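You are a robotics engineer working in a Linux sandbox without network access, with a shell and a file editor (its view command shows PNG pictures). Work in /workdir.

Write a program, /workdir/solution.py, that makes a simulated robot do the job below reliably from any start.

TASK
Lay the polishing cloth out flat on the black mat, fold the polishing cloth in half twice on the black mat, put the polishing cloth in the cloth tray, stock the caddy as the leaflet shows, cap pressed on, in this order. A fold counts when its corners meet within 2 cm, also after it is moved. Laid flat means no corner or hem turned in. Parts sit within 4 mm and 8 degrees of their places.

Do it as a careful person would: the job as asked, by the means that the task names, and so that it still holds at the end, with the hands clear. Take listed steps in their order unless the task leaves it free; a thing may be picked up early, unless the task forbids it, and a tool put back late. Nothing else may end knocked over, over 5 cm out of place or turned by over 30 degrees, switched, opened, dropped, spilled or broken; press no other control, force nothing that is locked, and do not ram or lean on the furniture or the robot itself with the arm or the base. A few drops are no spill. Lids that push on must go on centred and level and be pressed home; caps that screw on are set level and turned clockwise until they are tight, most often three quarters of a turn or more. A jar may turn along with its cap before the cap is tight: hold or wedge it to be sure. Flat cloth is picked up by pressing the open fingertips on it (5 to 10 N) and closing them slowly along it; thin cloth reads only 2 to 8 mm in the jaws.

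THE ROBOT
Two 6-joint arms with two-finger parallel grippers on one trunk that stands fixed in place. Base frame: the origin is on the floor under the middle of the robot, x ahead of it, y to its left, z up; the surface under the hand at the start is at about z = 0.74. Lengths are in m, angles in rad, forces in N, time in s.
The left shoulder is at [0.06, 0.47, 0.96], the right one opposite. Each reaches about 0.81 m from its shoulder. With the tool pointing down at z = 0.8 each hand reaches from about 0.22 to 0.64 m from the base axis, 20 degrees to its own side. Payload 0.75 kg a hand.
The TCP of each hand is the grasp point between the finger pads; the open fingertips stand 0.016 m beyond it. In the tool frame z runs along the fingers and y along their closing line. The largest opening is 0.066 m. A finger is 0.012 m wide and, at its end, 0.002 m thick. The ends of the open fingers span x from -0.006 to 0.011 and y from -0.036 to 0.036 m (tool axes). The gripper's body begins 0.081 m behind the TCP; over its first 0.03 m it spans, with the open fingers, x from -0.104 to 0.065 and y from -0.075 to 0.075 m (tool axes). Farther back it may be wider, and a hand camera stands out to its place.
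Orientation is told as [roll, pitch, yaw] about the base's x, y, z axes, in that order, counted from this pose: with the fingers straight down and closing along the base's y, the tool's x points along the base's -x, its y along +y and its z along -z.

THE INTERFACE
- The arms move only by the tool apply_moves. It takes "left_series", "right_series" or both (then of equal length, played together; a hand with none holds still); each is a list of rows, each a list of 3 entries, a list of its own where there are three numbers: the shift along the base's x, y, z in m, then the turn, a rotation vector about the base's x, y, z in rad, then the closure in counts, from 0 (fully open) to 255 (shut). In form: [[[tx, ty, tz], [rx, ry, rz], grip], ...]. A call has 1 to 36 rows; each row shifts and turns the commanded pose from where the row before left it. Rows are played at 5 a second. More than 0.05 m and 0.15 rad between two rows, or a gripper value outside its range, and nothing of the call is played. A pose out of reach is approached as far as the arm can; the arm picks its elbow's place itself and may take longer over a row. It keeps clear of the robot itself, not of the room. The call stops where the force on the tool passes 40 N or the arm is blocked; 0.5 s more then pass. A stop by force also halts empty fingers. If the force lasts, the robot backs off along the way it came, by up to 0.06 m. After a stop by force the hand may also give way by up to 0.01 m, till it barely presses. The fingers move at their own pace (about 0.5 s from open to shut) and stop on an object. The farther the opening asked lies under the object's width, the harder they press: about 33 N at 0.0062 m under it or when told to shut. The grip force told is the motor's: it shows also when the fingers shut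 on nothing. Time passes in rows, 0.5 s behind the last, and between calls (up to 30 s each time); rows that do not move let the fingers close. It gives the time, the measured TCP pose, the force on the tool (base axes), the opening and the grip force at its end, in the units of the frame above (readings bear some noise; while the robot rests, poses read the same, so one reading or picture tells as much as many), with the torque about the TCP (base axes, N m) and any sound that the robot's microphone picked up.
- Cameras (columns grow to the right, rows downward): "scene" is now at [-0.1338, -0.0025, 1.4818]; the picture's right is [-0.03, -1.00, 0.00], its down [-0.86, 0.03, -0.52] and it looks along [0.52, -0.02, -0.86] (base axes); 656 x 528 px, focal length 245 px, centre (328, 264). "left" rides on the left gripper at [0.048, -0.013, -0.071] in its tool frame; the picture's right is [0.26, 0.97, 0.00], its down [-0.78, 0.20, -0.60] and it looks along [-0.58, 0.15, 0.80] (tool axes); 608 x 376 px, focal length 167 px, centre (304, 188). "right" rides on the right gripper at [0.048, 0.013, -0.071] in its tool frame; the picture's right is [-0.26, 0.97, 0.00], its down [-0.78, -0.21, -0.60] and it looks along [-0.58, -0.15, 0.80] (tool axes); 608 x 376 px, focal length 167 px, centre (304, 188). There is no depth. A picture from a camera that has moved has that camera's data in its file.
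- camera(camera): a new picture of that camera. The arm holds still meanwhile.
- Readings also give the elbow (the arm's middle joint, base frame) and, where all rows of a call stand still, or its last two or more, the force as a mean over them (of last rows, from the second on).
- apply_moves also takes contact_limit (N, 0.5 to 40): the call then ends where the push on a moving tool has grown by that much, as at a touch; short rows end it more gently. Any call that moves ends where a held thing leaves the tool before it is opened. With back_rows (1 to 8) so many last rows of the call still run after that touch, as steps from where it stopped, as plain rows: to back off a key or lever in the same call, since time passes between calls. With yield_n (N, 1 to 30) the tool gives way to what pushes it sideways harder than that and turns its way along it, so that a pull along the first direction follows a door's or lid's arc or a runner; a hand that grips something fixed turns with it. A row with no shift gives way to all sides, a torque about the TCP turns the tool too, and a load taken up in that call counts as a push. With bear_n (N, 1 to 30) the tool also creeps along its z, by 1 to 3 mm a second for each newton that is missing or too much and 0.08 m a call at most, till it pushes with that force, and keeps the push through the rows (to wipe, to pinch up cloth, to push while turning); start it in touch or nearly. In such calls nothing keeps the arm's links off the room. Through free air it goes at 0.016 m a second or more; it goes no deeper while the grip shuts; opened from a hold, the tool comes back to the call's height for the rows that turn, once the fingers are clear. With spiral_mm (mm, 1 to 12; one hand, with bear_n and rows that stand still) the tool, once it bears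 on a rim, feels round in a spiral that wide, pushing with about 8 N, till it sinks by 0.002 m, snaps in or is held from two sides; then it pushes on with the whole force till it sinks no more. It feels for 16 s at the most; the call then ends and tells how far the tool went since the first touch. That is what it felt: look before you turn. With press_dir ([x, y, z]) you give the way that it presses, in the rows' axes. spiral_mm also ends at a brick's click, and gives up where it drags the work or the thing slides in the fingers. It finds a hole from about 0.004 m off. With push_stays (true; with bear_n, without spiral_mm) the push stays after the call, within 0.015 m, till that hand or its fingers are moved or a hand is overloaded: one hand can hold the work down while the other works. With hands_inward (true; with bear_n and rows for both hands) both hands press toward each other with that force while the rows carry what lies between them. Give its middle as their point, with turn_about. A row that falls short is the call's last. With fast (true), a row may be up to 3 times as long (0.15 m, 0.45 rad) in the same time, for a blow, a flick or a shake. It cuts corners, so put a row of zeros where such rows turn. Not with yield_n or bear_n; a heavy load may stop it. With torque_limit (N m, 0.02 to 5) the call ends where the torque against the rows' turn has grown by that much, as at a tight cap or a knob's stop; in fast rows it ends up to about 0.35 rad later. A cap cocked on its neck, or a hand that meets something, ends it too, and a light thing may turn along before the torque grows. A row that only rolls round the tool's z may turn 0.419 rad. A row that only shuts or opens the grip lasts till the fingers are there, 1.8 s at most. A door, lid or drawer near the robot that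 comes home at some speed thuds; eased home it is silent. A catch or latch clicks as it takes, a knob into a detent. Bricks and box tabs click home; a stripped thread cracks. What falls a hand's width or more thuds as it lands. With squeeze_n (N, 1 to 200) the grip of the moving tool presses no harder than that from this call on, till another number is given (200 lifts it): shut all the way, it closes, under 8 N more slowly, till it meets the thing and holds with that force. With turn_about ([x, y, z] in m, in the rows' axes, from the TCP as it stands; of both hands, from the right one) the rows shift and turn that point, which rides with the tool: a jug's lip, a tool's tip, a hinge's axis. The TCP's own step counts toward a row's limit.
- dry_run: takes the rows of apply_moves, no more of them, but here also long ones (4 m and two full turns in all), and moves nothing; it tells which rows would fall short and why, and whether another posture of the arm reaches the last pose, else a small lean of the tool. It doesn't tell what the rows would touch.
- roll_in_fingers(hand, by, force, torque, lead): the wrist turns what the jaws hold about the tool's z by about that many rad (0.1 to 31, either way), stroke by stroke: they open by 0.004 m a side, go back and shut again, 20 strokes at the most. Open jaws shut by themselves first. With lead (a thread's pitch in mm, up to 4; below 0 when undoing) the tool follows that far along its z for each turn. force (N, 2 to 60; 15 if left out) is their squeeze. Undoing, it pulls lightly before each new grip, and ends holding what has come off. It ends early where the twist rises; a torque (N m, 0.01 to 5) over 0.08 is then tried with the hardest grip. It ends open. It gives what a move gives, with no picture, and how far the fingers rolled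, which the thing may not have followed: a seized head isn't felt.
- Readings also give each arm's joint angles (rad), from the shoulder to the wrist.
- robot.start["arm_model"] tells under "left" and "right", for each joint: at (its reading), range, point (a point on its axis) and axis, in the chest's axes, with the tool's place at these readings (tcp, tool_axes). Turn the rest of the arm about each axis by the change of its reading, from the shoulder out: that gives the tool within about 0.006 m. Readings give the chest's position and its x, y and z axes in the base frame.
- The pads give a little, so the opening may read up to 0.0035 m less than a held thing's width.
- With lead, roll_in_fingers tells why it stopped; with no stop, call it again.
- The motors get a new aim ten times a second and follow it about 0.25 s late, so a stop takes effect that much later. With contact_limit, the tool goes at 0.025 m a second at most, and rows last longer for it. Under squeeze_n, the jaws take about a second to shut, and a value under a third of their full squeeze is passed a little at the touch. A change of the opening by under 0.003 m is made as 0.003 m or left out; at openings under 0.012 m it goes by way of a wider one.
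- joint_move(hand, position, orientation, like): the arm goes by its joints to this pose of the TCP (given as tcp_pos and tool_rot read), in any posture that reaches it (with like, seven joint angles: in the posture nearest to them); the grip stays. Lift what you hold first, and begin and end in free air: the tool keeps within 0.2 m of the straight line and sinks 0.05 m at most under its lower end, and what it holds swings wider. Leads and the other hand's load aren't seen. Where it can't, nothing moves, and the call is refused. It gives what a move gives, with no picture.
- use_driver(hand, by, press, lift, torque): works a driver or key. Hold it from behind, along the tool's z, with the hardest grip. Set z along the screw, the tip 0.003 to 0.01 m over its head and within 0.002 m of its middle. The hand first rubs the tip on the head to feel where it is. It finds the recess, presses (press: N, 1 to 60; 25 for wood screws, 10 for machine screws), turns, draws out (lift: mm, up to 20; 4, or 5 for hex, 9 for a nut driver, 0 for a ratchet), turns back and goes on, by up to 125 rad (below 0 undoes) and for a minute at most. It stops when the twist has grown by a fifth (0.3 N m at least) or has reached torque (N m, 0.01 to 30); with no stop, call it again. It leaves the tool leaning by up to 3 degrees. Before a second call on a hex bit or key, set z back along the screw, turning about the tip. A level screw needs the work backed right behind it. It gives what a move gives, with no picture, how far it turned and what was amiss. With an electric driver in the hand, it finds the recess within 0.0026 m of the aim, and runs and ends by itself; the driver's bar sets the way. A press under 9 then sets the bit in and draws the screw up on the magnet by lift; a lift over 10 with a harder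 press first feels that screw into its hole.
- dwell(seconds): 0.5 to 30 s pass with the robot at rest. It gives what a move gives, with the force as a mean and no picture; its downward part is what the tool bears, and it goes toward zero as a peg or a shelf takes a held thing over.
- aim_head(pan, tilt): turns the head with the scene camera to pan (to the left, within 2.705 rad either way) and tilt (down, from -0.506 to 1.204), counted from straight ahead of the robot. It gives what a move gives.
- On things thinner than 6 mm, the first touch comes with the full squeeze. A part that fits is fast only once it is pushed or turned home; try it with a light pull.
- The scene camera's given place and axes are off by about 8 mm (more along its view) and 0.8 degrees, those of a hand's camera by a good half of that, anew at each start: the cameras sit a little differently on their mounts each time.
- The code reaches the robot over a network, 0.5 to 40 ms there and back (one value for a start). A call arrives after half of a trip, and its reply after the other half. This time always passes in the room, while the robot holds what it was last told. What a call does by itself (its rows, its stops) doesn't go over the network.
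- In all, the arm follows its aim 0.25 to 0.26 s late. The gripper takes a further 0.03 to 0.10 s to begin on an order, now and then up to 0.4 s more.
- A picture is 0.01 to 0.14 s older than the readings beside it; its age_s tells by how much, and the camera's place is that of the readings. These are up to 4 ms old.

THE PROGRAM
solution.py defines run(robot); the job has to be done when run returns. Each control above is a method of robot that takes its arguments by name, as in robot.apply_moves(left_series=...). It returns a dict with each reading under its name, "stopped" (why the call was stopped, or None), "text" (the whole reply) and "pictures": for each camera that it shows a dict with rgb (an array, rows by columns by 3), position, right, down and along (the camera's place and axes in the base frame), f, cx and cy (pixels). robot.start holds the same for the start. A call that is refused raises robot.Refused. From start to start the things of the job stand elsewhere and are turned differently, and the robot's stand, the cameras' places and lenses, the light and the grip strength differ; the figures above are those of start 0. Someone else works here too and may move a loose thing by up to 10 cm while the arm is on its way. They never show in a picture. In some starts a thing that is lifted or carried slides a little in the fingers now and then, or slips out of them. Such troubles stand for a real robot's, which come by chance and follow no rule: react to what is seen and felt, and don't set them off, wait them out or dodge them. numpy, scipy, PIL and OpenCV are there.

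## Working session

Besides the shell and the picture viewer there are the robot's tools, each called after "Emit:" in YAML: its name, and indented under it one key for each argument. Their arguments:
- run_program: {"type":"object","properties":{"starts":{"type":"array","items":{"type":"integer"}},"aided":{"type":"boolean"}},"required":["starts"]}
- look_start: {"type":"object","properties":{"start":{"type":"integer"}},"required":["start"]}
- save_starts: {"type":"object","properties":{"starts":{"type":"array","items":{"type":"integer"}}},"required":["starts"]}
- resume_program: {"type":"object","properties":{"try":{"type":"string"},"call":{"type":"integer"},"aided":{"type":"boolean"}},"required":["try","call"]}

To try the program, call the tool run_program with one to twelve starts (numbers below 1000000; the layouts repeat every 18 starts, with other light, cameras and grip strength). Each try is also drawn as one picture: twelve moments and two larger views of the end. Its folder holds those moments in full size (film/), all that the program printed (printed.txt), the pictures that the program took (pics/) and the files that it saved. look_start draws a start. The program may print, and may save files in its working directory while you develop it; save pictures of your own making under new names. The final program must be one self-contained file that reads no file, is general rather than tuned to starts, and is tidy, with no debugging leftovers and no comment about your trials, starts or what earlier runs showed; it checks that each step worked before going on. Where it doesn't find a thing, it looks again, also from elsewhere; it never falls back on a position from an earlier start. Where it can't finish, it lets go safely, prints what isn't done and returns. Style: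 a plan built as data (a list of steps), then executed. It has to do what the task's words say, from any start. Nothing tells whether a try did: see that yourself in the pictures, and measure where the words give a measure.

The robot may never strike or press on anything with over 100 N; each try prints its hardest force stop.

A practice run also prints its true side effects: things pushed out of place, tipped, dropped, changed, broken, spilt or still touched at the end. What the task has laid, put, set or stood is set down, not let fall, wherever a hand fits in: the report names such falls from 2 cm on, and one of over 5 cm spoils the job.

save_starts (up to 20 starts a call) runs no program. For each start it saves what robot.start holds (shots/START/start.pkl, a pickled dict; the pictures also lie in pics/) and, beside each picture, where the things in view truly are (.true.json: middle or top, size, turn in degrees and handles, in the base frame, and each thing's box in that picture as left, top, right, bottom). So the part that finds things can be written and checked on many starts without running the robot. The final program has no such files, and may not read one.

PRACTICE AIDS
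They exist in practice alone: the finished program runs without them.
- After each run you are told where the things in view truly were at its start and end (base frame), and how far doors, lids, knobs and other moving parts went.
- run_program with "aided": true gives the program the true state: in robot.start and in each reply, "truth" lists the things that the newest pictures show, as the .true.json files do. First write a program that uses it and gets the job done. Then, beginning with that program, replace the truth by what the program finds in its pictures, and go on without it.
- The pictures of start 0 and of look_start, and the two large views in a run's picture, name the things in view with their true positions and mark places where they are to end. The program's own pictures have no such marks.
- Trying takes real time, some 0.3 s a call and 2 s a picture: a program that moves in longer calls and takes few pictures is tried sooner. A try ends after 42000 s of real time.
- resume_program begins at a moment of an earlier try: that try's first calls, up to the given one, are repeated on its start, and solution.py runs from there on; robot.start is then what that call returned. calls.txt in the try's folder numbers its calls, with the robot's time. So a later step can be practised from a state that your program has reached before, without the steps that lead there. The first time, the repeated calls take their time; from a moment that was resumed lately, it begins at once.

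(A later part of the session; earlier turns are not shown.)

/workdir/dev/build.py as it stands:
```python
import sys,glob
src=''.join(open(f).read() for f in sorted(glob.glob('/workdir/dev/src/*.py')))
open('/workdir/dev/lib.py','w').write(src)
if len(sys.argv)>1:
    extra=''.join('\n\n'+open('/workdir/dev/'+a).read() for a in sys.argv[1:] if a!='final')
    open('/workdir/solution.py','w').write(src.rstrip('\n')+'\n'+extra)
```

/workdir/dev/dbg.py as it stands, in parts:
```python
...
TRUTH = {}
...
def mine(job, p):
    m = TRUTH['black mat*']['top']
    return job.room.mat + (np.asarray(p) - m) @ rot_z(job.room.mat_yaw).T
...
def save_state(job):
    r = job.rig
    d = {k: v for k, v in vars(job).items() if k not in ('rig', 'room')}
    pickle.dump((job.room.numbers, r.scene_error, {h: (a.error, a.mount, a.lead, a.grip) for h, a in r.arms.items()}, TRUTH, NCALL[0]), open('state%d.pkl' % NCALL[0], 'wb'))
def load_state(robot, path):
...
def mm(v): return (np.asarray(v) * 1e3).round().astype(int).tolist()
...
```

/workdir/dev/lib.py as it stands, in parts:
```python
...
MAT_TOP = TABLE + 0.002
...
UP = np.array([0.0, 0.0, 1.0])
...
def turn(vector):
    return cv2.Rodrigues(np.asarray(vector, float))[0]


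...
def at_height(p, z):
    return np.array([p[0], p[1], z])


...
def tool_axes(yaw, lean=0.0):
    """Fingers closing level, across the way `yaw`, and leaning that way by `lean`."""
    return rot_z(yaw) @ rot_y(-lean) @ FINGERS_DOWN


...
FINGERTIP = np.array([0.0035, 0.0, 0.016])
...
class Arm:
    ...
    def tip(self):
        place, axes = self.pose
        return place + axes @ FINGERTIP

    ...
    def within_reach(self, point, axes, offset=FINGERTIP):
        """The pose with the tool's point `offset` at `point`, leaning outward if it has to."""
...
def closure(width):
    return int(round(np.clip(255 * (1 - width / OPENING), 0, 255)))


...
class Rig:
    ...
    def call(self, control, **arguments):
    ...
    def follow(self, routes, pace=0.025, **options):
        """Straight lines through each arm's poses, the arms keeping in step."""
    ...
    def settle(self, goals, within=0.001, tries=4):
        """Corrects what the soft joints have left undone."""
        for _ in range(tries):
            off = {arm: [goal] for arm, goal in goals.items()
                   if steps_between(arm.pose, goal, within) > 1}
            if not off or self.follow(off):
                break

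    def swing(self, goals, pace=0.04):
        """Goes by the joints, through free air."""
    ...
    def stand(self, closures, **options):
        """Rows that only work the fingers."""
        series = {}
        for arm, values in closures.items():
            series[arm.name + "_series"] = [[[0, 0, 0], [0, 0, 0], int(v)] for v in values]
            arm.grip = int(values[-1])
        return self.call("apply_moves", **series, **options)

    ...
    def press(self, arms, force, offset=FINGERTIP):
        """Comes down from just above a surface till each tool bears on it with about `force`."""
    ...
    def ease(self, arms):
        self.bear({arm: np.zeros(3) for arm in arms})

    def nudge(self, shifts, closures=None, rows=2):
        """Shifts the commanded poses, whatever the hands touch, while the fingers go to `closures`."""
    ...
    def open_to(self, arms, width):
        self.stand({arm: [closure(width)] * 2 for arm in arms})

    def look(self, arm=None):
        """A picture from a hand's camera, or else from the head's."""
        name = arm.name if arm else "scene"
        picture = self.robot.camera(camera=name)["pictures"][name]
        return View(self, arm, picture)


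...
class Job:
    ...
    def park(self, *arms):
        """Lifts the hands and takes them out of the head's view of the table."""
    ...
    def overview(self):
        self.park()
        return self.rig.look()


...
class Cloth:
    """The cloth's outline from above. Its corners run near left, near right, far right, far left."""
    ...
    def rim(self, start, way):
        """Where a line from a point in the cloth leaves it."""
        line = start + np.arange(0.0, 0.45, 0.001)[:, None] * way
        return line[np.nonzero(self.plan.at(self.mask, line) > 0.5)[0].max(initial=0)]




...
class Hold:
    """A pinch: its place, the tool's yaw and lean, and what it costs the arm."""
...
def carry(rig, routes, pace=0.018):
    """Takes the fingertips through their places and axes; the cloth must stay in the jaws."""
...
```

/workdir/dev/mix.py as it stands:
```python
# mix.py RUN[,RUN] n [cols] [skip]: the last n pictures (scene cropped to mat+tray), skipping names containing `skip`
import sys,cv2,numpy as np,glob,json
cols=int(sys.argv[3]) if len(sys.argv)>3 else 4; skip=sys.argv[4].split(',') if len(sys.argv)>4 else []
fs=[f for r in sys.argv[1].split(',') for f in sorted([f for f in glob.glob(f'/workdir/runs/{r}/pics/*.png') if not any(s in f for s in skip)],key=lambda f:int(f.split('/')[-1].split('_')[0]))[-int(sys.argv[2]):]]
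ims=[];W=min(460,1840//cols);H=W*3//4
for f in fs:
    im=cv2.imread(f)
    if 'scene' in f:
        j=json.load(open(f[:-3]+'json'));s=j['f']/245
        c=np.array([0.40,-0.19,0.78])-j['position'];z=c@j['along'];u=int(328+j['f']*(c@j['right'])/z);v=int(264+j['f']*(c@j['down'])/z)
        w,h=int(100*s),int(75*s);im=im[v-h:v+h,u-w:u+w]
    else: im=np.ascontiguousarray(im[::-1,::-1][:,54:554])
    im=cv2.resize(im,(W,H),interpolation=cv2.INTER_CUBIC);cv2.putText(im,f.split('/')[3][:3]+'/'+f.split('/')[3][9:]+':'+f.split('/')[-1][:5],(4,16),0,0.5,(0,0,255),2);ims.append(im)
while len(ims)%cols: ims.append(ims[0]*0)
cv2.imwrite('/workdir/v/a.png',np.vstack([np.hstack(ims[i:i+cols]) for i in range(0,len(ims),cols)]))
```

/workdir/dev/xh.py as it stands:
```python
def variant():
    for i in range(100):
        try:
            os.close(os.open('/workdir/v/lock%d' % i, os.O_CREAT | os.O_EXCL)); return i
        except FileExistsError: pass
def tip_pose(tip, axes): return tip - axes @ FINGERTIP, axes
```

View /workdir/v/a.png

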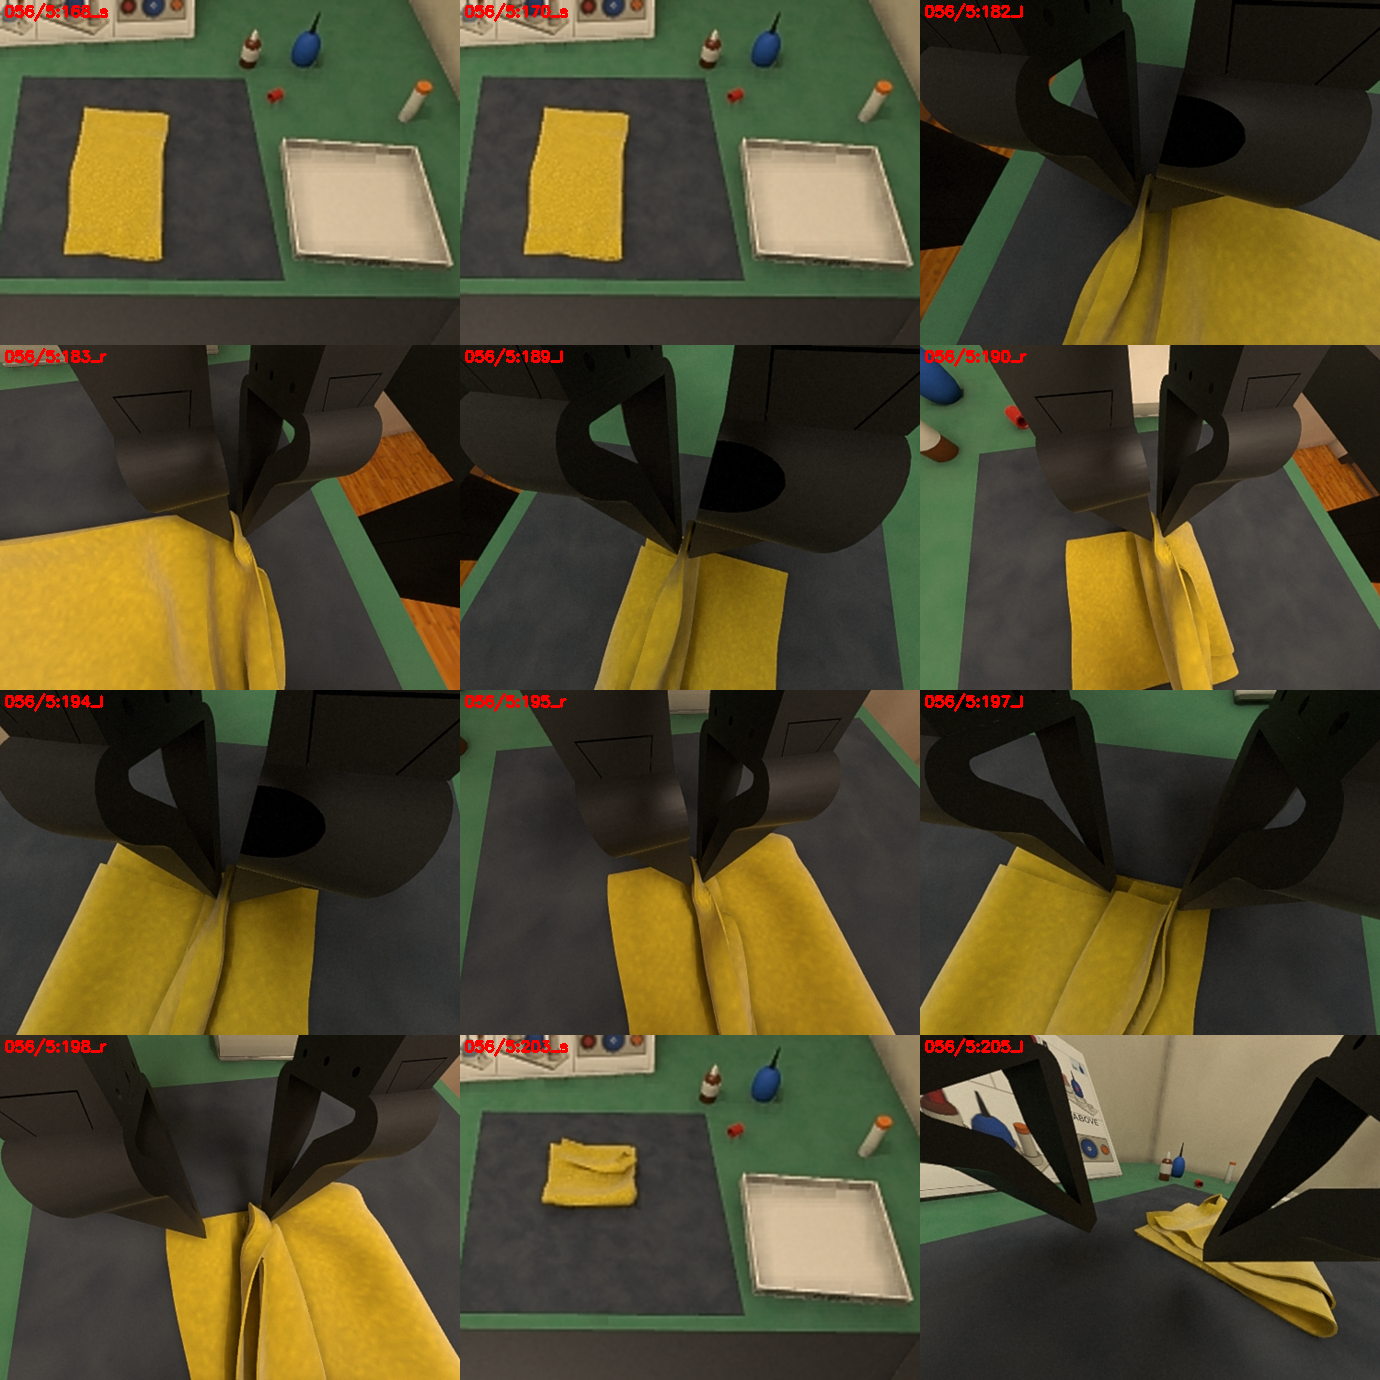

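```bash
cd /workdir; ls runs/05[356]_start5/*.pkl; cat > dev/x30.py <<'E'
def report(job, cl, on_mat): pass
def truth(job): return mine(job, TRUTH['polishing cloth']['own_corners'])
def trace(job, tag, way=np.array([-1., 0, 0]), arm=None):
    job.rig.look(arm); c = truth(job)[[3, 0, 1, 2]]; d = c - c.mean(0)
    print(tag, 'len', mm(d @ -way), 'lat', mm(d @ np.cross(UP, way)), 'z', mm(d[:, 2]), 'worst', mm(max(np.linalg.norm(a - b) for a in c for b in c)))
def wedge(job, arm, nose, out, yaw, inner, outer, force, thick):
    rig = job.rig; opening = inner + outer
    axes = turn(np.cross(UP, out) * np.arcsin(thick * .6 / opening)) @ tool_axes(yaw)
    p = at_height(nose + (outer - inner) / 2 * out, MAT_TOP + thick * .7)
    pose = lambda z: (p + z * UP - axes @ FINGERTIP, axes)
    arm.grip = closure(opening)
    rig.swing({arm: pose(.06)})
    low = {arm: pose(.007)}
    rig.follow({arm: [low[arm]]}, .018); rig.settle(low, .001, 3)
    rig.press(low, force)
    rig.nudge({arm: 0 * UP}, 255, rows=7); rig.ease(low); rig.look(arm)
    print('off', mm(arm.tip - p), 'w%.1f' % (arm.width * 1e3))
A = ((260, 150), (200, 132), (140, 112), (90, 85), (40, 48), (0, 16))
def main(robot):
    import glob
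    V = variant()
    job = load_state(robot, glob.glob('/workdir/runs/%s_start5/state*.pkl' % ('055', '056', '053')[V])[0]); rig = job.rig; R = rig.right
    view = job.overview(); cl = Cloth(view, job.room); c0 = truth(job); trace(job, 'before')
    out = np.array([-1., 0, 0]); nose = cl.rim(cl.middle, out); print('nose to lying corners', mm(c0[[1, 2], 0] - nose[0]))
    wedge(job, R, nose + [.003, 0, 0], out, -np.pi / 2, .034, .012, 8, .0046); trace(job, 'picked')
    ax = tool_axes(-np.pi / 2); top = MAT_TOP + .18
    carry(rig, {R: [(at_height(R.tip + [.08, 0, 0], top), ax)]}); trace(job, 'hang')
    way = out; end = np.array([.30, -.12, 0])
    carry(rig, {R: [(at_height(end - .26 * way, top), ax)]}, .025)
    rig.follow({R: [R.within_reach(at_height(end - b / 1e3 * way, MAT_TOP + z / 1e3), ax) for b, z in A]}, .015)
    trace(job, f'laid w{R.width * 1e3:.1f}', way)
    rig.open_to([R], .024); job.park(); trace(job, 'free', way); print(TRUTH['polishing cloth']['top_z']); save_state(job)
E
python3 dev/build.py dbg.py xh.py x30.py; rm -f v/lock*
```

```text
runs/053_start5/state172.pkl
runs/055_start5/state173.pkl
runs/056_start5/state170.pkl
```

```bash
cd /workdir; for r in 053 055 056; do tail -4 runs/${r}_start5/calls.txt | cut -c1-100; echo; done; grep -n -E "^ *(16[5-9]|17[0-4])\b" runs/055_start5/calls.txt | cut -c1-100
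```

```text
169 230.2 s camera
170 231.5 s apply_moves
171 235.6 s apply_moves
172 235.6 s camera

174 244.0 s apply_moves
175 244.0 s camera
176 245.4 s apply_moves
177 248.5 s apply_moves

171 240.4 s apply_moves
172 240.4 s camera
173 241.7 s apply_moves
174 245.2 s apply_moves

165:165 230.7 s apply_moves
166:166 232.4 s apply_moves
167:167 234.1 s apply_moves
168:168 234.1 s camera
169:169 234.1 s camera
170:170 235.1 s apply_moves
171:171 236.2 s apply_moves
172:172 240.3 s apply_moves
173:173 240.3 s camera
174:174 244.0 s apply_moves
```

Emit:
resume_program:
  try: "055_start5"
  call: 173
  aided: true

```text
start 5: the program ran to its end; ended at 279 s after 24 calls; force stops 0; side effects: none; picture: runs/057_start5/film.png
truly, at the start (base frame, m): polishing cloth middle [0.409, 0.319, 0.741], its own corners [[0.254, 0.477, 0.741], [0.251, 0.175, 0.741], [0.555, 0.167, 0.742], [0.558, 0.467, 0.741]], 100% lying open; black mat top [0.455, -0.05, 0.742], turned -90.0 degrees; cloth tray top [0.38, -0.397, 0.744], turned -94.0 degrees; cleaning caddy middle [0.594, 0.324, 0.756], turned 98.0 degrees; dropper bottle middle [0.705, -0.269, 0.78], turned 14.0 degrees; dust blower middle [0.714, -0.375, 0.797], turned 174.0 degrees; swab tube middle [0.567, -0.531, 0.78], turned 108.0 degrees; dropper cap middle [0.612, -0.306, 0.75], turned 33.0 degrees; cloth tray middle [0.38, -0.397, 0.752], turned -94.0 degrees
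truly, at the end (base frame, m): polishing cloth middle [0.334, -0.124, 0.747], its own corners [[0.368, -0.04, 0.762], [0.413, -0.048, 0.743], [0.417, -0.05, 0.746], [0.388, -0.054, 0.759]], 29% lying open; black mat top [0.455, -0.05, 0.742], turned -90.0 degrees; cloth tray top [0.38, -0.397, 0.744], turned -94.0 degrees; cleaning caddy middle [0.594, 0.324, 0.756], turned 98.0 degrees; dropper bottle middle [0.705, -0.269, 0.78], turned 14.0 degrees; dust blower middle [0.714, -0.375, 0.797], turned 174.0 degrees; swab tube middle [0.567, -0.531, 0.78], turned 108.0 degrees; dropper cap middle [0.612, -0.306, 0.75], turned 33.0 degrees; cloth tray middle [0.38, -0.397, 0.752], turned -94.0 degrees
before len [-8, -23, 14, 17] lat [3, 2, -1, -3] z [6, 11, -10, -7] worst 44
nose to lying corners [137, 140]
off [0, 0, 6] w3.0
picked len [-6, -30, 16, 19] lat [4, -3, 1, -1] z [7, 11, -10, -7] worst 52
hang len [9, 9, -25, 7] lat [-15, -27, 32, 9] z [14, 35, -24, -24] worst 89
laid w3.0 len [-9, -31, 18, 21] lat [6, -6, -1, 1] z [6, 10, -10, -7] worst 55
free len [-8, -29, 16, 21] lat [6, -8, 0, 2] z [7, 10, -9, -6] worst 53
0.765
```

Emit:
resume_program:
  try: "056_start5"
  call: 170
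  aided: true

```text
start 5: the program ran to its end; ended at 267 s after 21 calls; force stops 0; side effects: none; picture: runs/058_start5/film.png
truly, at the start (base frame, m): polishing cloth middle [0.409, 0.319, 0.741], its own corners [[0.254, 0.477, 0.741], [0.251, 0.175, 0.741], [0.555, 0.167, 0.742], [0.558, 0.467, 0.741]], 100% lying open; black mat top [0.455, -0.05, 0.742], turned -90.0 degrees; cloth tray top [0.38, -0.397, 0.744], turned -94.0 degrees; cleaning caddy middle [0.594, 0.324, 0.756], turned 98.0 degrees; dropper bottle middle [0.705, -0.269, 0.78], turned 14.0 degrees; dust blower middle [0.714, -0.375, 0.797], turned 174.0 degrees; swab tube middle [0.567, -0.531, 0.78], turned 108.0 degrees; dropper cap middle [0.612, -0.306, 0.75], turned 33.0 degrees; cloth tray middle [0.38, -0.397, 0.752], turned -94.0 degrees
truly, at the end (base frame, m): polishing cloth middle [0.34, -0.129, 0.748], its own corners [[0.396, -0.054, 0.761], [0.402, -0.053, 0.743], [0.404, -0.05, 0.747], [0.411, -0.063, 0.759]], 27% lying open; black mat top [0.455, -0.05, 0.742], turned -90.0 degrees; cloth tray top [0.38, -0.397, 0.744], turned -94.0 degrees; cleaning caddy middle [0.594, 0.324, 0.756], turned 98.0 degrees; dropper bottle middle [0.705, -0.269, 0.78], turned 14.0 degrees; dust blower middle [0.714, -0.375, 0.797], turned 174.0 degrees; swab tube middle [0.567, -0.531, 0.78], turned 108.0 degrees; dropper cap middle [0.612, -0.306, 0.75], turned 33.0 degrees; cloth tray middle [0.38, -0.397, 0.752], turned -94.0 degrees
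before len [4, -5, -2, 2] lat [9, 12, -10, -11] z [8, 6, -8, -4] worst 26
nose to lying corners [133, 137]
off [-2, 0, 2] w3.2
picked len [5, -3, -2, 1] lat [8, 11, -9, -11] z [8, 7, -8, -5] worst 25
hang len [17, 14, -18, -13] lat [-16, -23, 27, 13] z [-2, 18, -10, -6] worst 66
laid w3.0 len [9, -7, -1, 0] lat [8, 0, -2, -6] z [7, 9, -9, -5] worst 21
free len [8, -7, -1, 1] lat [8, -1, -2, -5] z [7, 9, -9, -5] worst 21
0.769
```

Emit:
resume_program:
  try: "053_start5"
  call: 172
  aided: true

```text
start 5: the program ran to its end; ended at 271 s after 25 calls; force stops 0; side effects: none; picture: runs/059_start5/film.png
truly, at the start (base frame, m): polishing cloth middle [0.409, 0.319, 0.741], its own corners [[0.254, 0.477, 0.741], [0.251, 0.175, 0.741], [0.555, 0.167, 0.742], [0.558, 0.467, 0.741]], 100% lying open; black mat top [0.455, -0.05, 0.742], turned -90.0 degrees; cloth tray top [0.38, -0.397, 0.744], turned -94.0 degrees; cleaning caddy middle [0.594, 0.324, 0.756], turned 98.0 degrees; dropper bottle middle [0.705, -0.269, 0.78], turned 14.0 degrees; dust blower middle [0.714, -0.375, 0.797], turned 174.0 degrees; swab tube middle [0.567, -0.531, 0.78], turned 108.0 degrees; dropper cap middle [0.612, -0.306, 0.75], turned 33.0 degrees; cloth tray middle [0.38, -0.397, 0.752], turned -94.0 degrees
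truly, at the end (base frame, m): polishing cloth middle [0.338, -0.125, 0.754], its own corners [[0.432, -0.074, 0.757], [0.369, -0.052, 0.743], [0.401, -0.054, 0.745], [0.443, -0.087, 0.754]], 27% lying open; black mat top [0.455, -0.05, 0.742], turned -90.0 degrees; cloth tray top [0.38, -0.397, 0.744], turned -94.0 degrees; cleaning caddy middle [0.594, 0.324, 0.756], turned 98.0 degrees; dropper bottle middle [0.705, -0.269, 0.78], turned 14.0 degrees; dust blower middle [0.714, -0.375, 0.797], turned 174.0 degrees; swab tube middle [0.567, -0.531, 0.78], turned 108.0 degrees; dropper cap middle [0.612, -0.306, 0.75], turned 33.0 degrees; cloth tray middle [0.38, -0.397, 0.752], turned -94.0 degrees
before len [23, 4, -15, -12] lat [7, -2, -2, -4] z [4, 9, -8, -5] worst 41
nose to lying corners [132, 135]
off [-1, 0, 1] w3.0
picked len [23, 4, -16, -12] lat [7, -1, -3, -4] z [3, 9, -8, -5] worst 41
hang len [24, 38, -39, -23] lat [-7, -20, 24, 3] z [-18, 9, 2, 6] worst 90
laid w3.0 len [32, 22, -43, -11] lat [21, 8, -15, -14] z [5, 6, -7, -6] worst 83
free len [32, 21, -42, -10] lat [20, 7, -15, -13] z [4, 7, -7, -5] worst 83
0.79
```

```bash
cd /workdir; python3 dev/mix.py 057_start5,058_start5,059_start5 5 5
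```

```text
(no output)
```

View /workdir/v/a.png

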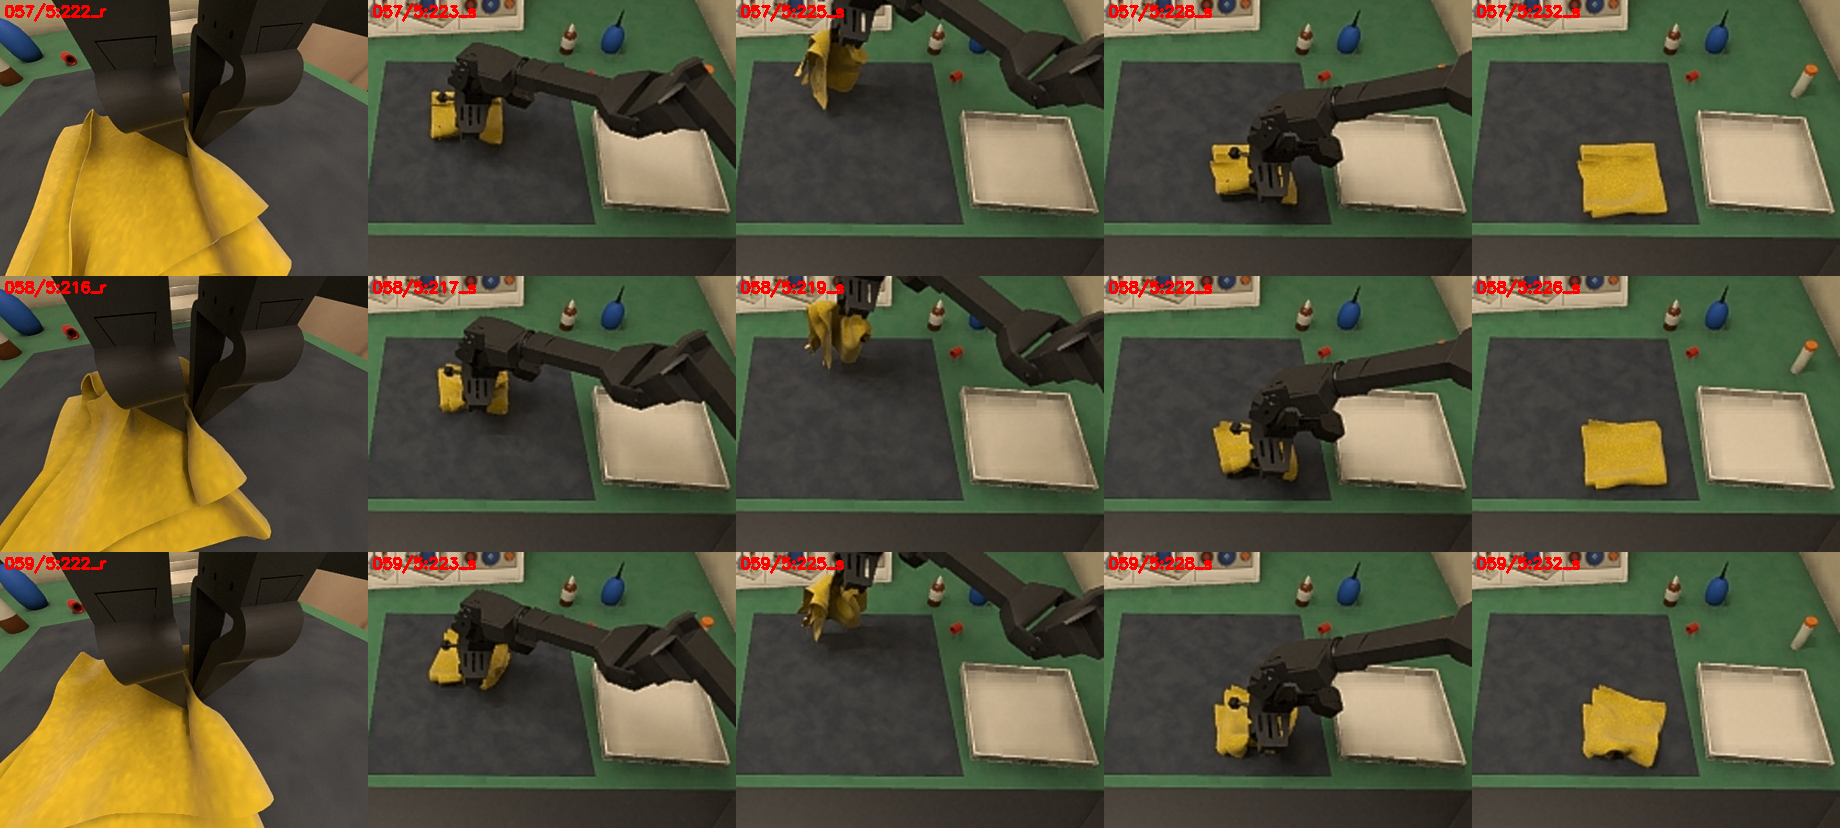

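```bash
cd /workdir
cat dev/x22.py; sed -n '/^def main/,$p' dev/x27.py; for r in 042 043 052; do echo == $r; cat runs/${r}_start5/printed.txt | cut -c1-200; done
```

```text
def report(job, cl, on_mat): pass
def truth(job): return mine(job, TRUTH['polishing cloth']['own_corners'])
def trace(job, tag, way=np.array([0., -1, 0])):
    job.rig.look(); c = truth(job)[[3, 0, 1, 2]]; d = c - c.mean(0)
    print(tag, 'len', mm(d @ -way), 'lat', mm(d @ np.cross(UP, way)), 'z', mm(d[:, 2]), 'worst', mm(max(np.linalg.norm(a - b) for a in c for b in c)))
def pinch2(job, hold, opening, force, c0, last=255):
    rig = job.rig; arm = hold.arm
    arm.grip = closure(opening)
    rig.swing({arm: arm.within_reach(hold.point + 0.04 * UP, hold.pose()[1])})
    low = {arm: hold.pose(0.008)}
    rig.follow({arm: [low[arm]]}, .018); rig.settle(low, .001, 3)
    rig.press(low, force)
    rig.nudge({arm: 0 * UP}, last, rows=7); rig.ease(low); rig.look(arm); rig.look()
    print('w%.1f' % (arm.width * 1e3), 'moved top', mm((truth(job) - c0)[[3, 2], 1]), 'low', mm((truth(job) - c0)[[0, 1], 1]))
A = ((240, 150), (190, 132), (135, 112), (88, 85), (40, 48), (0, 18))
def main(robot):
    V = variant()
    job = load_state(robot, '/workdir/runs/032_start5/state124.pkl'); rig = job.rig; R = rig.right
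    cl = Cloth(job.overview(), job.room); c0 = truth(job)
    near, far = cl.corners[:2, 0].mean(), cl.corners[2:, 0].mean(); y0 = c0[:, 1].mean()
    first, op1, op2 = ((.012, .046, .04), (.022, .052, .046))[V]
    pinch2(job, Hold(R, np.array([near + first, y0, MAT_TOP + .001]), 0.0, 0), op1, 10, c0)
    rig.nudge({R: .012 * UP}); rig.open_to([R], .025); rig.nudge({R: .03 * UP}); rig.open_to([R], .066); rig.look(R)
    hold = Hold(R, np.array([far - .068, y0, MAT_TOP + .001]), 0.0, 0)
    pinch2(job, hold, op2, 10, c0)
    ax = tool_axes(0); top = MAT_TOP + .175; way = np.array([0., -1, 0]); end = np.array([.37, -.19, 0])
    carry(rig, {R: [(at_height(hold.point, top), ax)]}); trace(job, 'hang')
    carry(rig, {R: [(at_height(end - A[0][0] / 1e3 * way, top), ax)]}, .025)
    rig.follow({R: [R.within_reach(at_height(end - b / 1e3 * way, MAT_TOP + z / 1e3), ax) for b, z in A]}, .015)
    rig.open_to([R], .03); job.park(); trace(job, 'free'); save_state(job)
def main(robot):
    V = variant()
    job = load_state(robot, '/workdir/runs/050_start5/state138.pkl'); rig = job.rig; L, R = rig.left, rig.right
    cl = Cloth(job.overview(), job.room); c0 = truth(job); nl, nr, fr, fl = cl.corners; print(mm(cl.corners[:, :2]))
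    ax = {L: tool_axes(np.pi / 2, -.33), R: tool_axes(-np.pi / 2, -.33)}
    def go(points, pace): carry(rig, {a: [(p + spokes[a], ax[a]) for p in points] for a in (L, R)}, pace)
    if V == 1:
        PINCH_FORCE[0] = 14; x = c0[:, 0].mean() + .002
        holds = [Hold(a, at_height(cl.rim(at_height([x, cl.middle[1]], MAT_TOP), a.side * Y), MAT_TOP + .002) - a.side * .022 * Y, a.side * np.pi / 2, -.38) for a in (L, R)]
        ax = {h.arm: tool_axes(h.yaw, h.lean) for h in holds}
        pinch(rig, holds, .05); trace(job, 'pinched')
    else:
        hems = {L: cl.rim(nl + [.04, -.020, 0], -X), R: cl.rim(nr + [.04, .020, 0], -X)}
        plough(job, hems, ax, -X, .046, .010, 12, .002); off = c0[[0, 3]].mean(0) - L.tip; trace(job, 'picked', True)
    middle = (L.tip + R.tip) / 2; spokes = {a: at_height(a.tip - middle, 0) for a in (L, R)}; print('span', mm(2 * spokes[L]))
    P = lambda x, z, y=middle[1]: np.array([x, y, MAT_TOP + z / 1e3])
    if V == 0:
        go([P(.36, 150), P(.33, 280), P(.22, 280)], .02); rig.call('dwell', seconds=1); trace(job, 'hang', True)
        go([P(.22 + b / 1e3, z) for b, z in ((40, 264), (100, 245), (160, 222), (210, 192), (260, 152), (285, 128))], .015); trace(job, 'laid', True)
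        e2 = truth(job)[[1, 2]].mean(0)
        go([P(e2[0] + b / 1e3, z) for b, z in ((150, 128), (115, 105), (85, 65))], .015); trace(job, 'back', True)
        end = truth(job)[[1, 2]].mean(0) - off - spokes[L]
        goals = {a: a.within_reach(P(end[0], 12, end[1]) + spokes[a], ax[a]) for a in (L, R)}
        rig.follow({a: [g] for a, g in goals.items()}, .012); rig.settle(goals, .0015, 2); trace(job, 'down', True)
        rig.nudge({a: -.025 * X for a in (L, R)}, closure(.05), rows=6)
    elif V == 1:
        go([P(middle[0], 175), P(.57, 170)], .02); rig.call('dwell', seconds=1); trace(job, 'hang', True)
        go([P(.57 - b / 1e3, z) for b, z in ((10, 150), (70, 132), (130, 112), (180, 85), (230, 48), (270, 16))], .015); trace(job, 'down', True)
        rig.open_to([L, R], .03)
    else:
        e2 = c0[[1, 2]].mean(0)
        go([P(.35, 60), P(.40, 115), P(.46, 115), P(.52, 70)], .015); trace(job, 'over', True)
        go([P(e2[0] - .025, 12, e2[1] - off[1] - spokes[L][1])], .012); trace(job, 'down', True)
        rig.nudge({a: .0 * X for a in (L, R)}, closure(.04), rows=6)
    rig.follow({a: [a.within_reach(a.tip + .05 * UP, a.pose[1])] for a in (L, R)}); trace(job, 'open', True)
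    job.park(); trace(job, 'free'); print(TRUTH['polishing cloth']['top_z']); save_state(job)
== 042
w2.0 moved top [1, 4] low [2, 2]
w2.1 moved top [-30, 24] low [-21, 22]
hang len [28, 26, -26, -29] lat [-28, 0, 14, 14] z [3, -6, 1, 3] worst 71
free len [17, 8, -4, -22] lat [-57, 25, 11, 20] z [11, -4, -4, -4] worst 88
== 043
w4.2 moved top [-6, 6] low [-5, 5]
w7.9 moved top [-20, 22] low [-17, 16]
hang len [11, 87, -127, 29] lat [19, -55, -12, 48] z [18, -22, -22, 27] worst 218
free len [-28, 103, -34, -41] lat [49, -72, -53, 75] z [1, 0, 0, 0] worst 206
== 052
[[283, 60], [279, -81], [570, -103], [579, 44]]
  pinch l w3.1 r w2.3
pinched [[307, 67, 1], [567, 29, 1], [546, 48, 2], [315, 67, 2]] tip [433, 34, 7] worst 263
span [2, 100, 0]
hang [[561, 52, 32], [585, 6, 37], [592, 36, 46], [552, 53, 44]] tip [569, 32, 172] worst 58
down [[430, 58, 1], [430, 9, 4], [418, 42, 6], [412, 57, 2]] tip [302, 34, 22] worst 51
open [[431, 58, 1], [431, 9, 4], [419, 41, 6], [412, 57, 2]] tip [301, 35, 65] worst 52
free [[431, 58, 1], [431, 9, 4], [419, 41, 6], [412, 57, 2]] tip [196, 433, 285] worst 52
0.778
```

```bash
cd /workdir; python3 dev/mix.py 052_start5 12 4
```

```text
(no output)
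```

View /workdir/v/a.png

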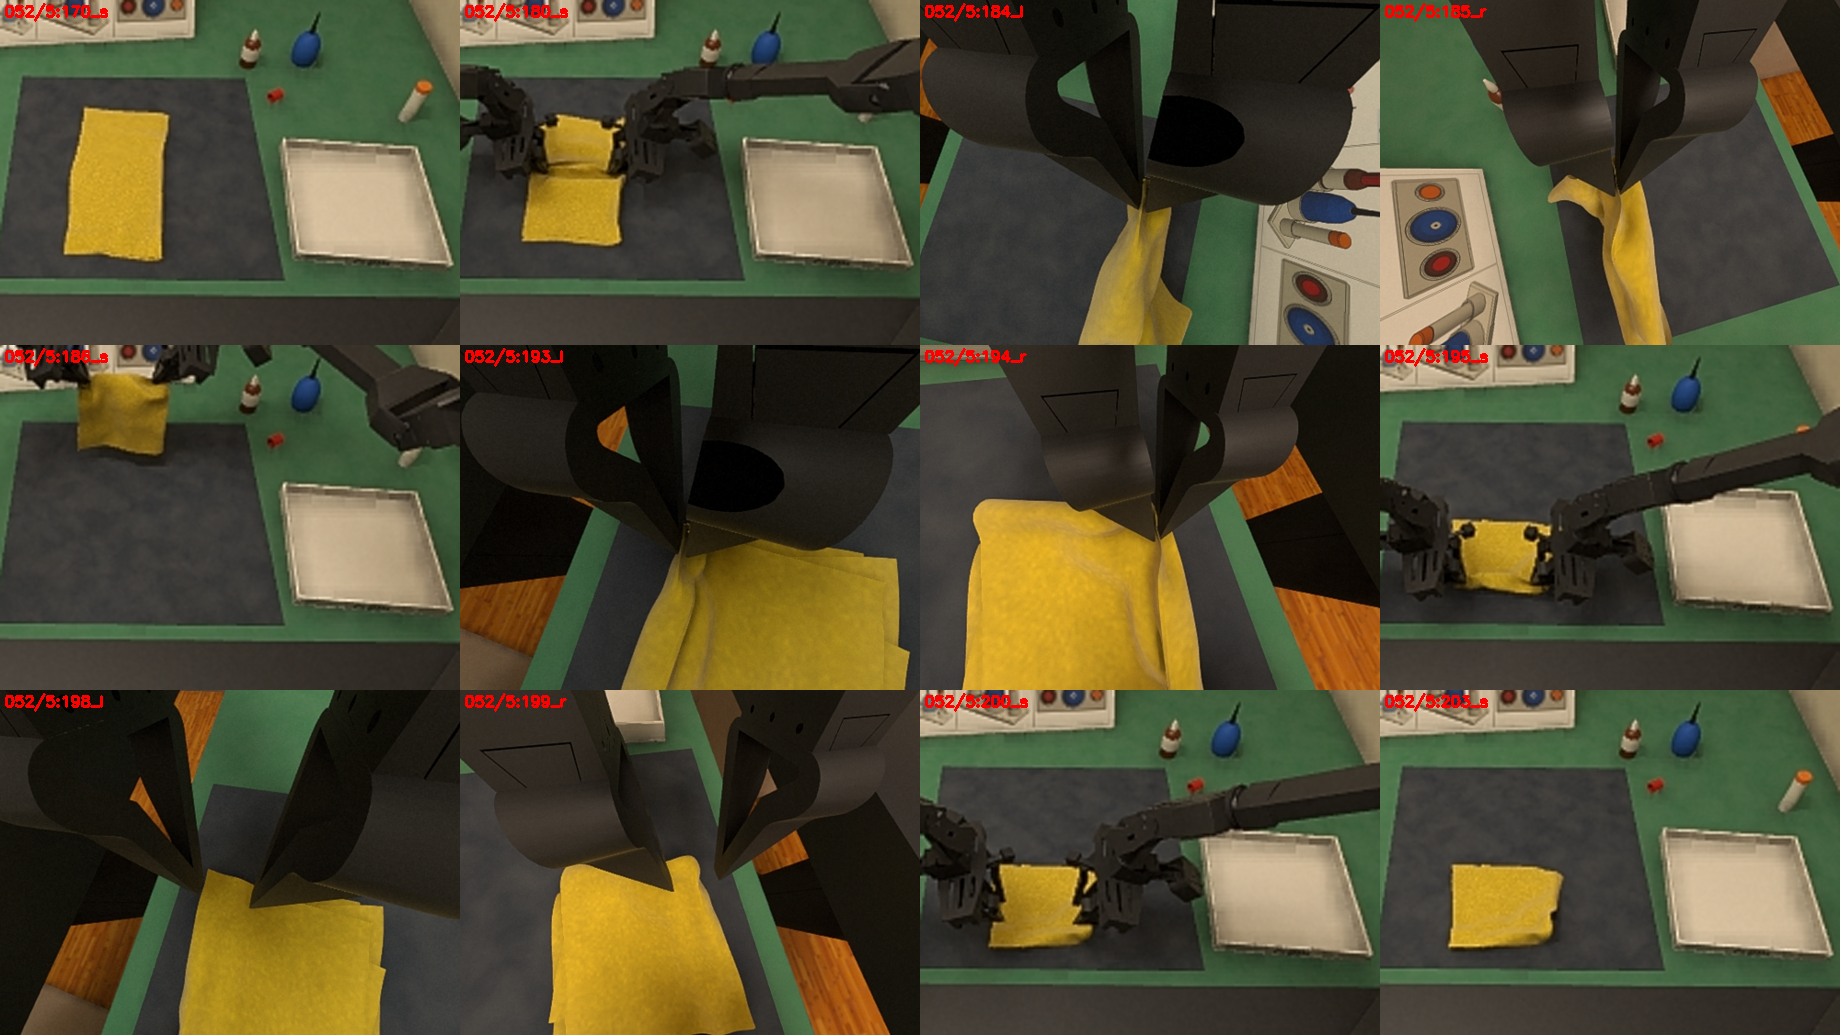

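```bash
cd /workdir; cat > dev/x31.py <<'E'
def report(job, cl, on_mat): pass
def truth(job): return mine(job, TRUTH['polishing cloth']['own_corners'])
X, Y = np.eye(3)[:2]
def trial(job, cl, x, inset, opening, force, lean, rows=7, slide=0):
    rig = job.rig; L = rig.left
    rig.look(); c0 = truth(job)
    hold = Hold(L, at_height(cl.rim(at_height([x, cl.middle[1]], MAT_TOP), Y), MAT_TOP + .002) - inset * Y, np.pi / 2, lean)
    L.grip = closure(opening)
    rig.swing({L: hold.pose(.04)})
    low = {L: hold.pose(.007)}
    rig.follow({L: [low[L]]}, .018); rig.settle(low, .001, 2)
    rig.press(low, force); f = L.force[2]; z = L.tip[2] - MAT_TOP
    rig.nudge({L: slide * opening / 2 * X}, 255, rows=rows); rig.stand({L: [255] * 2}); rig.look(); c1 = truth(job); w = L.width; rig.look(L)
    rig.nudge({L: -slide * opening / 2 * X}, closure(opening), rows=7); rig.ease(low); rig.nudge({L: .03 * UP}); rig.look(); c2 = truth(job)
    print(f'x{x} in{mm(inset)} op{mm(opening)} F{force}/{f:.0f} lean{lean} z{z*1e3:.1f} w{w*1e3:.1f} low', mm((c1 - c0)[[0, 1], 0]), 'top', mm((c1 - c0)[[3, 2], 0]), 'left', mm((c2 - c0)[[0, 1, 3, 2], 0]))
def main(robot):
    V = variant()
    job = load_state(robot, '/workdir/runs/050_start5/state138.pkl'); rig = job.rig
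    cl = Cloth(job.overview(), job.room)
    sets = [[(.43, .02, .048, 26, -.33), (.36, .02, .048, 26, 0), (.50, .02, .048, 26, -.33), (.43, .02, .040, 26, -.33), (.36, .02, .048, 18, -.33), (.50, .02, .048, 8, -.33)],
            [(.43, .02, .048, 5, -.33), (.36, .02, .048, 5, 0), (.50, .02, .048, 10, 0), (.43, .02, .048, 10, -.33, 15, 1), (.36, .02, .048, 10, -.6), (.50, .02, .048, 10, -.33, 1)]][V]
    for s in sets: trial(job, cl, *s)
E
python3 dev/build.py dbg.py xh.py x31.py; rm -f v/lock*
```

```text
(no output)
```

Emit:
resume_program:
  try: "050_start5"
  call: 138
  aided: true

```text
start 5: the program ran to its end; ended at 334 s after 88 calls; force stops 0; side effects: none; picture: runs/060_start5/film.png
truly, at the start (base frame, m): polishing cloth middle [0.409, 0.319, 0.741], its own corners [[0.254, 0.477, 0.741], [0.251, 0.175, 0.741], [0.555, 0.167, 0.742], [0.558, 0.467, 0.741]], 100% lying open; black mat top [0.455, -0.05, 0.742], turned -90.0 degrees; cloth tray top [0.38, -0.397, 0.744], turned -94.0 degrees; cleaning caddy middle [0.594, 0.324, 0.756], turned 98.0 degrees; dropper bottle middle [0.705, -0.269, 0.78], turned 14.0 degrees; dust blower middle [0.714, -0.375, 0.797], turned 174.0 degrees; swab tube middle [0.567, -0.531, 0.78], turned 108.0 degrees; dropper cap middle [0.612, -0.306, 0.75], turned 33.0 degrees; cloth tray middle [0.38, -0.397, 0.752], turned -94.0 degrees
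truly, at the end (base frame, m): polishing cloth middle [0.412, -0.006, 0.746], its own corners [[0.271, 0.069, 0.743], [0.541, 0.065, 0.743], [0.544, 0.073, 0.748], [0.283, 0.076, 0.743]], 51% lying open; black mat top [0.455, -0.05, 0.742], turned -90.0 degrees; cloth tray top [0.38, -0.397, 0.744], turned -94.0 degrees; cleaning caddy middle [0.594, 0.324, 0.756], turned 98.0 degrees; dropper bottle middle [0.705, -0.269, 0.78], turned 14.0 degrees; dust blower middle [0.714, -0.375, 0.797], turned 174.0 degrees; swab tube middle [0.567, -0.531, 0.78], turned 108.0 degrees; dropper cap middle [0.612, -0.306, 0.75], turned 33.0 degrees; leaflet middle [0.857, 0.046, 0.873], turned -85.0 degrees; cloth tray middle [0.38, -0.397, 0.752], turned -94.0 degrees
   [call 148 stopped: stopped in row 2 (left hand): the held thing left the tool; the commanded pose is now the measured one]
x0.43 in20 op48 F26/28 lean-0.33 z4.5 w2.2 low [-2, -7] top [9, -21] left [-4, -4, 6, -17]
   [call 162 stopped: stopped in row 3 (left hand): the held thing left the tool; the commanded pose is now the measured one]
x0.36 in20 op48 F26/22 lean0 z3.3 w2.3 low [0, -12] top [8, -3] left [-12, -11, -11, -2]
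   [call 176 stopped: stopped in row 2 (left hand): the held thing left the tool; the commanded pose is now the measured one]
x0.5 in20 op48 F26/31 lean-0.33 z5.0 w4.0 low [5, -24] top [4, -24] left [5, -5, 3, -2]
x0.43 in20 op40 F26/31 lean-0.33 z5.0 w4.4 low [17, -16] top [15, -16] left [-2, 3, -2, 5]
x0.36 in20 op48 F18/18 lean-0.33 z5.3 w8.1 low [23, -12] top [25, -12] left [0, -11, 1, -11]
x0.5 in20 op48 F8/7 lean-0.33 z5.6 w7.3 low [-2, -24] top [-3, -24] left [-2, -8, -2, -9]
```

Emit:
resume_program:
  try: "050_start5"
  call: 138
  aided: true

```text
start 5: the program ran to its end; ended at 240 s after 36 calls; force stops 0; side effects: none; picture: runs/061_start5/film.png
truly, at the start (base frame, m): polishing cloth middle [0.409, 0.319, 0.741], its own corners [[0.254, 0.477, 0.741], [0.251, 0.175, 0.741], [0.555, 0.167, 0.742], [0.558, 0.467, 0.741]], 100% lying open; black mat top [0.455, -0.05, 0.742], turned -90.0 degrees; cloth tray top [0.38, -0.397, 0.744], turned -94.0 degrees; cleaning caddy middle [0.594, 0.324, 0.756], turned 98.0 degrees; dropper bottle middle [0.705, -0.269, 0.78], turned 14.0 degrees; dust blower middle [0.714, -0.375, 0.797], turned 174.0 degrees; swab tube middle [0.567, -0.531, 0.78], turned 108.0 degrees; dropper cap middle [0.612, -0.306, 0.75], turned 33.0 degrees; cloth tray middle [0.38, -0.397, 0.752], turned -94.0 degrees
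truly, at the end (base frame, m): polishing cloth middle [0.425, -0.016, 0.745], its own corners [[0.283, 0.062, 0.743], [0.569, 0.046, 0.743], [0.567, 0.058, 0.745], [0.292, 0.072, 0.743]], 52% lying open; black mat top [0.455, -0.05, 0.742], turned -90.0 degrees; cloth tray top [0.38, -0.397, 0.744], turned -94.0 degrees; cleaning caddy middle [0.594, 0.324, 0.756], turned 98.0 degrees; dropper bottle middle [0.705, -0.269, 0.78], turned 14.0 degrees; dust blower middle [0.714, -0.375, 0.797], turned 174.0 degrees; swab tube middle [0.567, -0.531, 0.78], turned 108.0 degrees; dropper cap middle [0.612, -0.306, 0.75], turned 33.0 degrees; cloth tray middle [0.38, -0.397, 0.752], turned -94.0 degrees
x0.43 in20 op48 F5/4 lean-0.33 z5.0 w2.9 low [0, -7] top [29, -22] left [-3, -3, 15, -17]
x0.36 in20 op48 F5/6 lean0 z3.7 w9.1 low [20, -15] top [13, -6] left [0, -5, -11, 4]
ERR Failed('a place is out of reach') ['main:1215', 'trial:1202', 'swing:327']
```

```bash
cd /workdir
cat > dev/x32.py <<'E'
def report(job, cl, on_mat): pass
def truth(job): return mine(job, TRUTH['polishing cloth']['own_corners'])
X, Y = np.eye(3)[:2]
def trace(job, tag, way=-X):
    job.rig.look(); c = truth(job)[[1, 0, 3, 2]]; d = c - c.mean(0)
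    print(tag, 'len', mm(d @ -way), 'lat', mm(d @ np.cross(UP, way)), 'z', mm(c[:, 2] - MAT_TOP), 'worst', mm(max(np.linalg.norm(a - b) for a in c for b in c)))
def moved(job, c0, tag):
    job.rig.look(); c = truth(job); d = c - c0; r = job.rig
    print(tag, 'low', mm(d[[0, 1], :2]), 'top', mm(d[[3, 2], :2]), 'w %.1f %.1f' % (r.left.width * 1e3, r.right.width * 1e3))
def dome(job, arm, hem, out, inner, outer, push, force=8, drop=.002):
    rig = job.rig; opening = inner + outer
    ax = turn(np.cross(UP, out) * np.arcsin(drop / opening)) @ tool_axes(0.0)
    p = at_height(hem + (outer - inner) / 2 * out, MAT_TOP + .0025)
    pose = lambda z: (p + z * UP - ax @ FINGERTIP, ax)
    arm.grip = closure(opening)
    rig.swing({arm: pose(.05)})
    low = {arm: pose(.007)}
    rig.follow({arm: [low[arm]]}, .018); rig.settle(low, .001, 3)
    rig.press(low, force); travel = outer + push
    rig.nudge({arm: -out * (travel / 2 + .003)}, closure(opening - travel), rows=8); rig.stand({arm: [arm.grip] * 2})
    rig.ease(low); rig.look(arm); rig.nudge({arm: .045 * UP}, rows=4)
def main(robot):
    V = variant()
    job = load_state(robot, '/workdir/runs/050_start5/state138.pkl'); rig = job.rig; L, R = rig.left, rig.right
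    cl = Cloth(job.overview(), job.room); c0 = truth(job); x = c0[:, 0].mean() + .002
    edge = {a: at_height(cl.rim(at_height([x, cl.middle[1]], MAT_TOP), a.side * Y), MAT_TOP + .002) for a in (L, R)}
    dome(job, L, edge[L], Y, .056, .008, (.014, .026)[V]); moved(job, c0, 'dome')
    holds = [Hold(a, edge[a] - a.side * ((.028, .034)[V] if a is L else .014) * Y, a.side * np.pi / 2, -.4) for a in (L, R)]
    ax = {h.arm: tool_axes(h.yaw, h.lean) for h in holds}
    for h in holds: h.arm.grip = closure(.048)
    rig.swing({h.arm: (h.pose(.05)[0] + h.arm.side * .02 * Y, ax[h.arm]) for h in holds}); rig.look(L)
    for h in holds:
        low = {h.arm: h.pose(.008)}
        rig.follow({h.arm: [low[h.arm]]}, .018); rig.settle(low, .001, 3)
        rig.press(low, 8); rig.nudge({h.arm: 0 * UP}, 255, rows=7); rig.ease(low); moved(job, c0, 'pinch'); rig.look(h.arm)
    def go(points, pace): carry(rig, {a: [(p + spokes[a], ax[a]) for p in points] for a in (L, R)}, pace)
    middle = (L.tip + R.tip) / 2; spokes = {a: at_height(a.tip - middle, 0) + a.side * .003 * Y for a in (L, R)}
    P = lambda x, z, y=middle[1]: np.array([x, y, MAT_TOP + z / 1e3])
    go([P(middle[0], 175), P(.57, 170)], .02); rig.call('dwell', seconds=1); trace(job, 'hang')
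    go([P(.57 - b / 1e3, z) for b, z in ((10, 150), (70, 132), (130, 112), (180, 85), (230, 48), (270, 16))], .015); rig.look(L)
    rig.open_to([L, R], .03)
    job.park(); trace(job, 'free'); save_state(job)
E
python3 dev/build.py dbg.py xh.py x32.py; rm -f v/lock*
```

```text
(no output)
```

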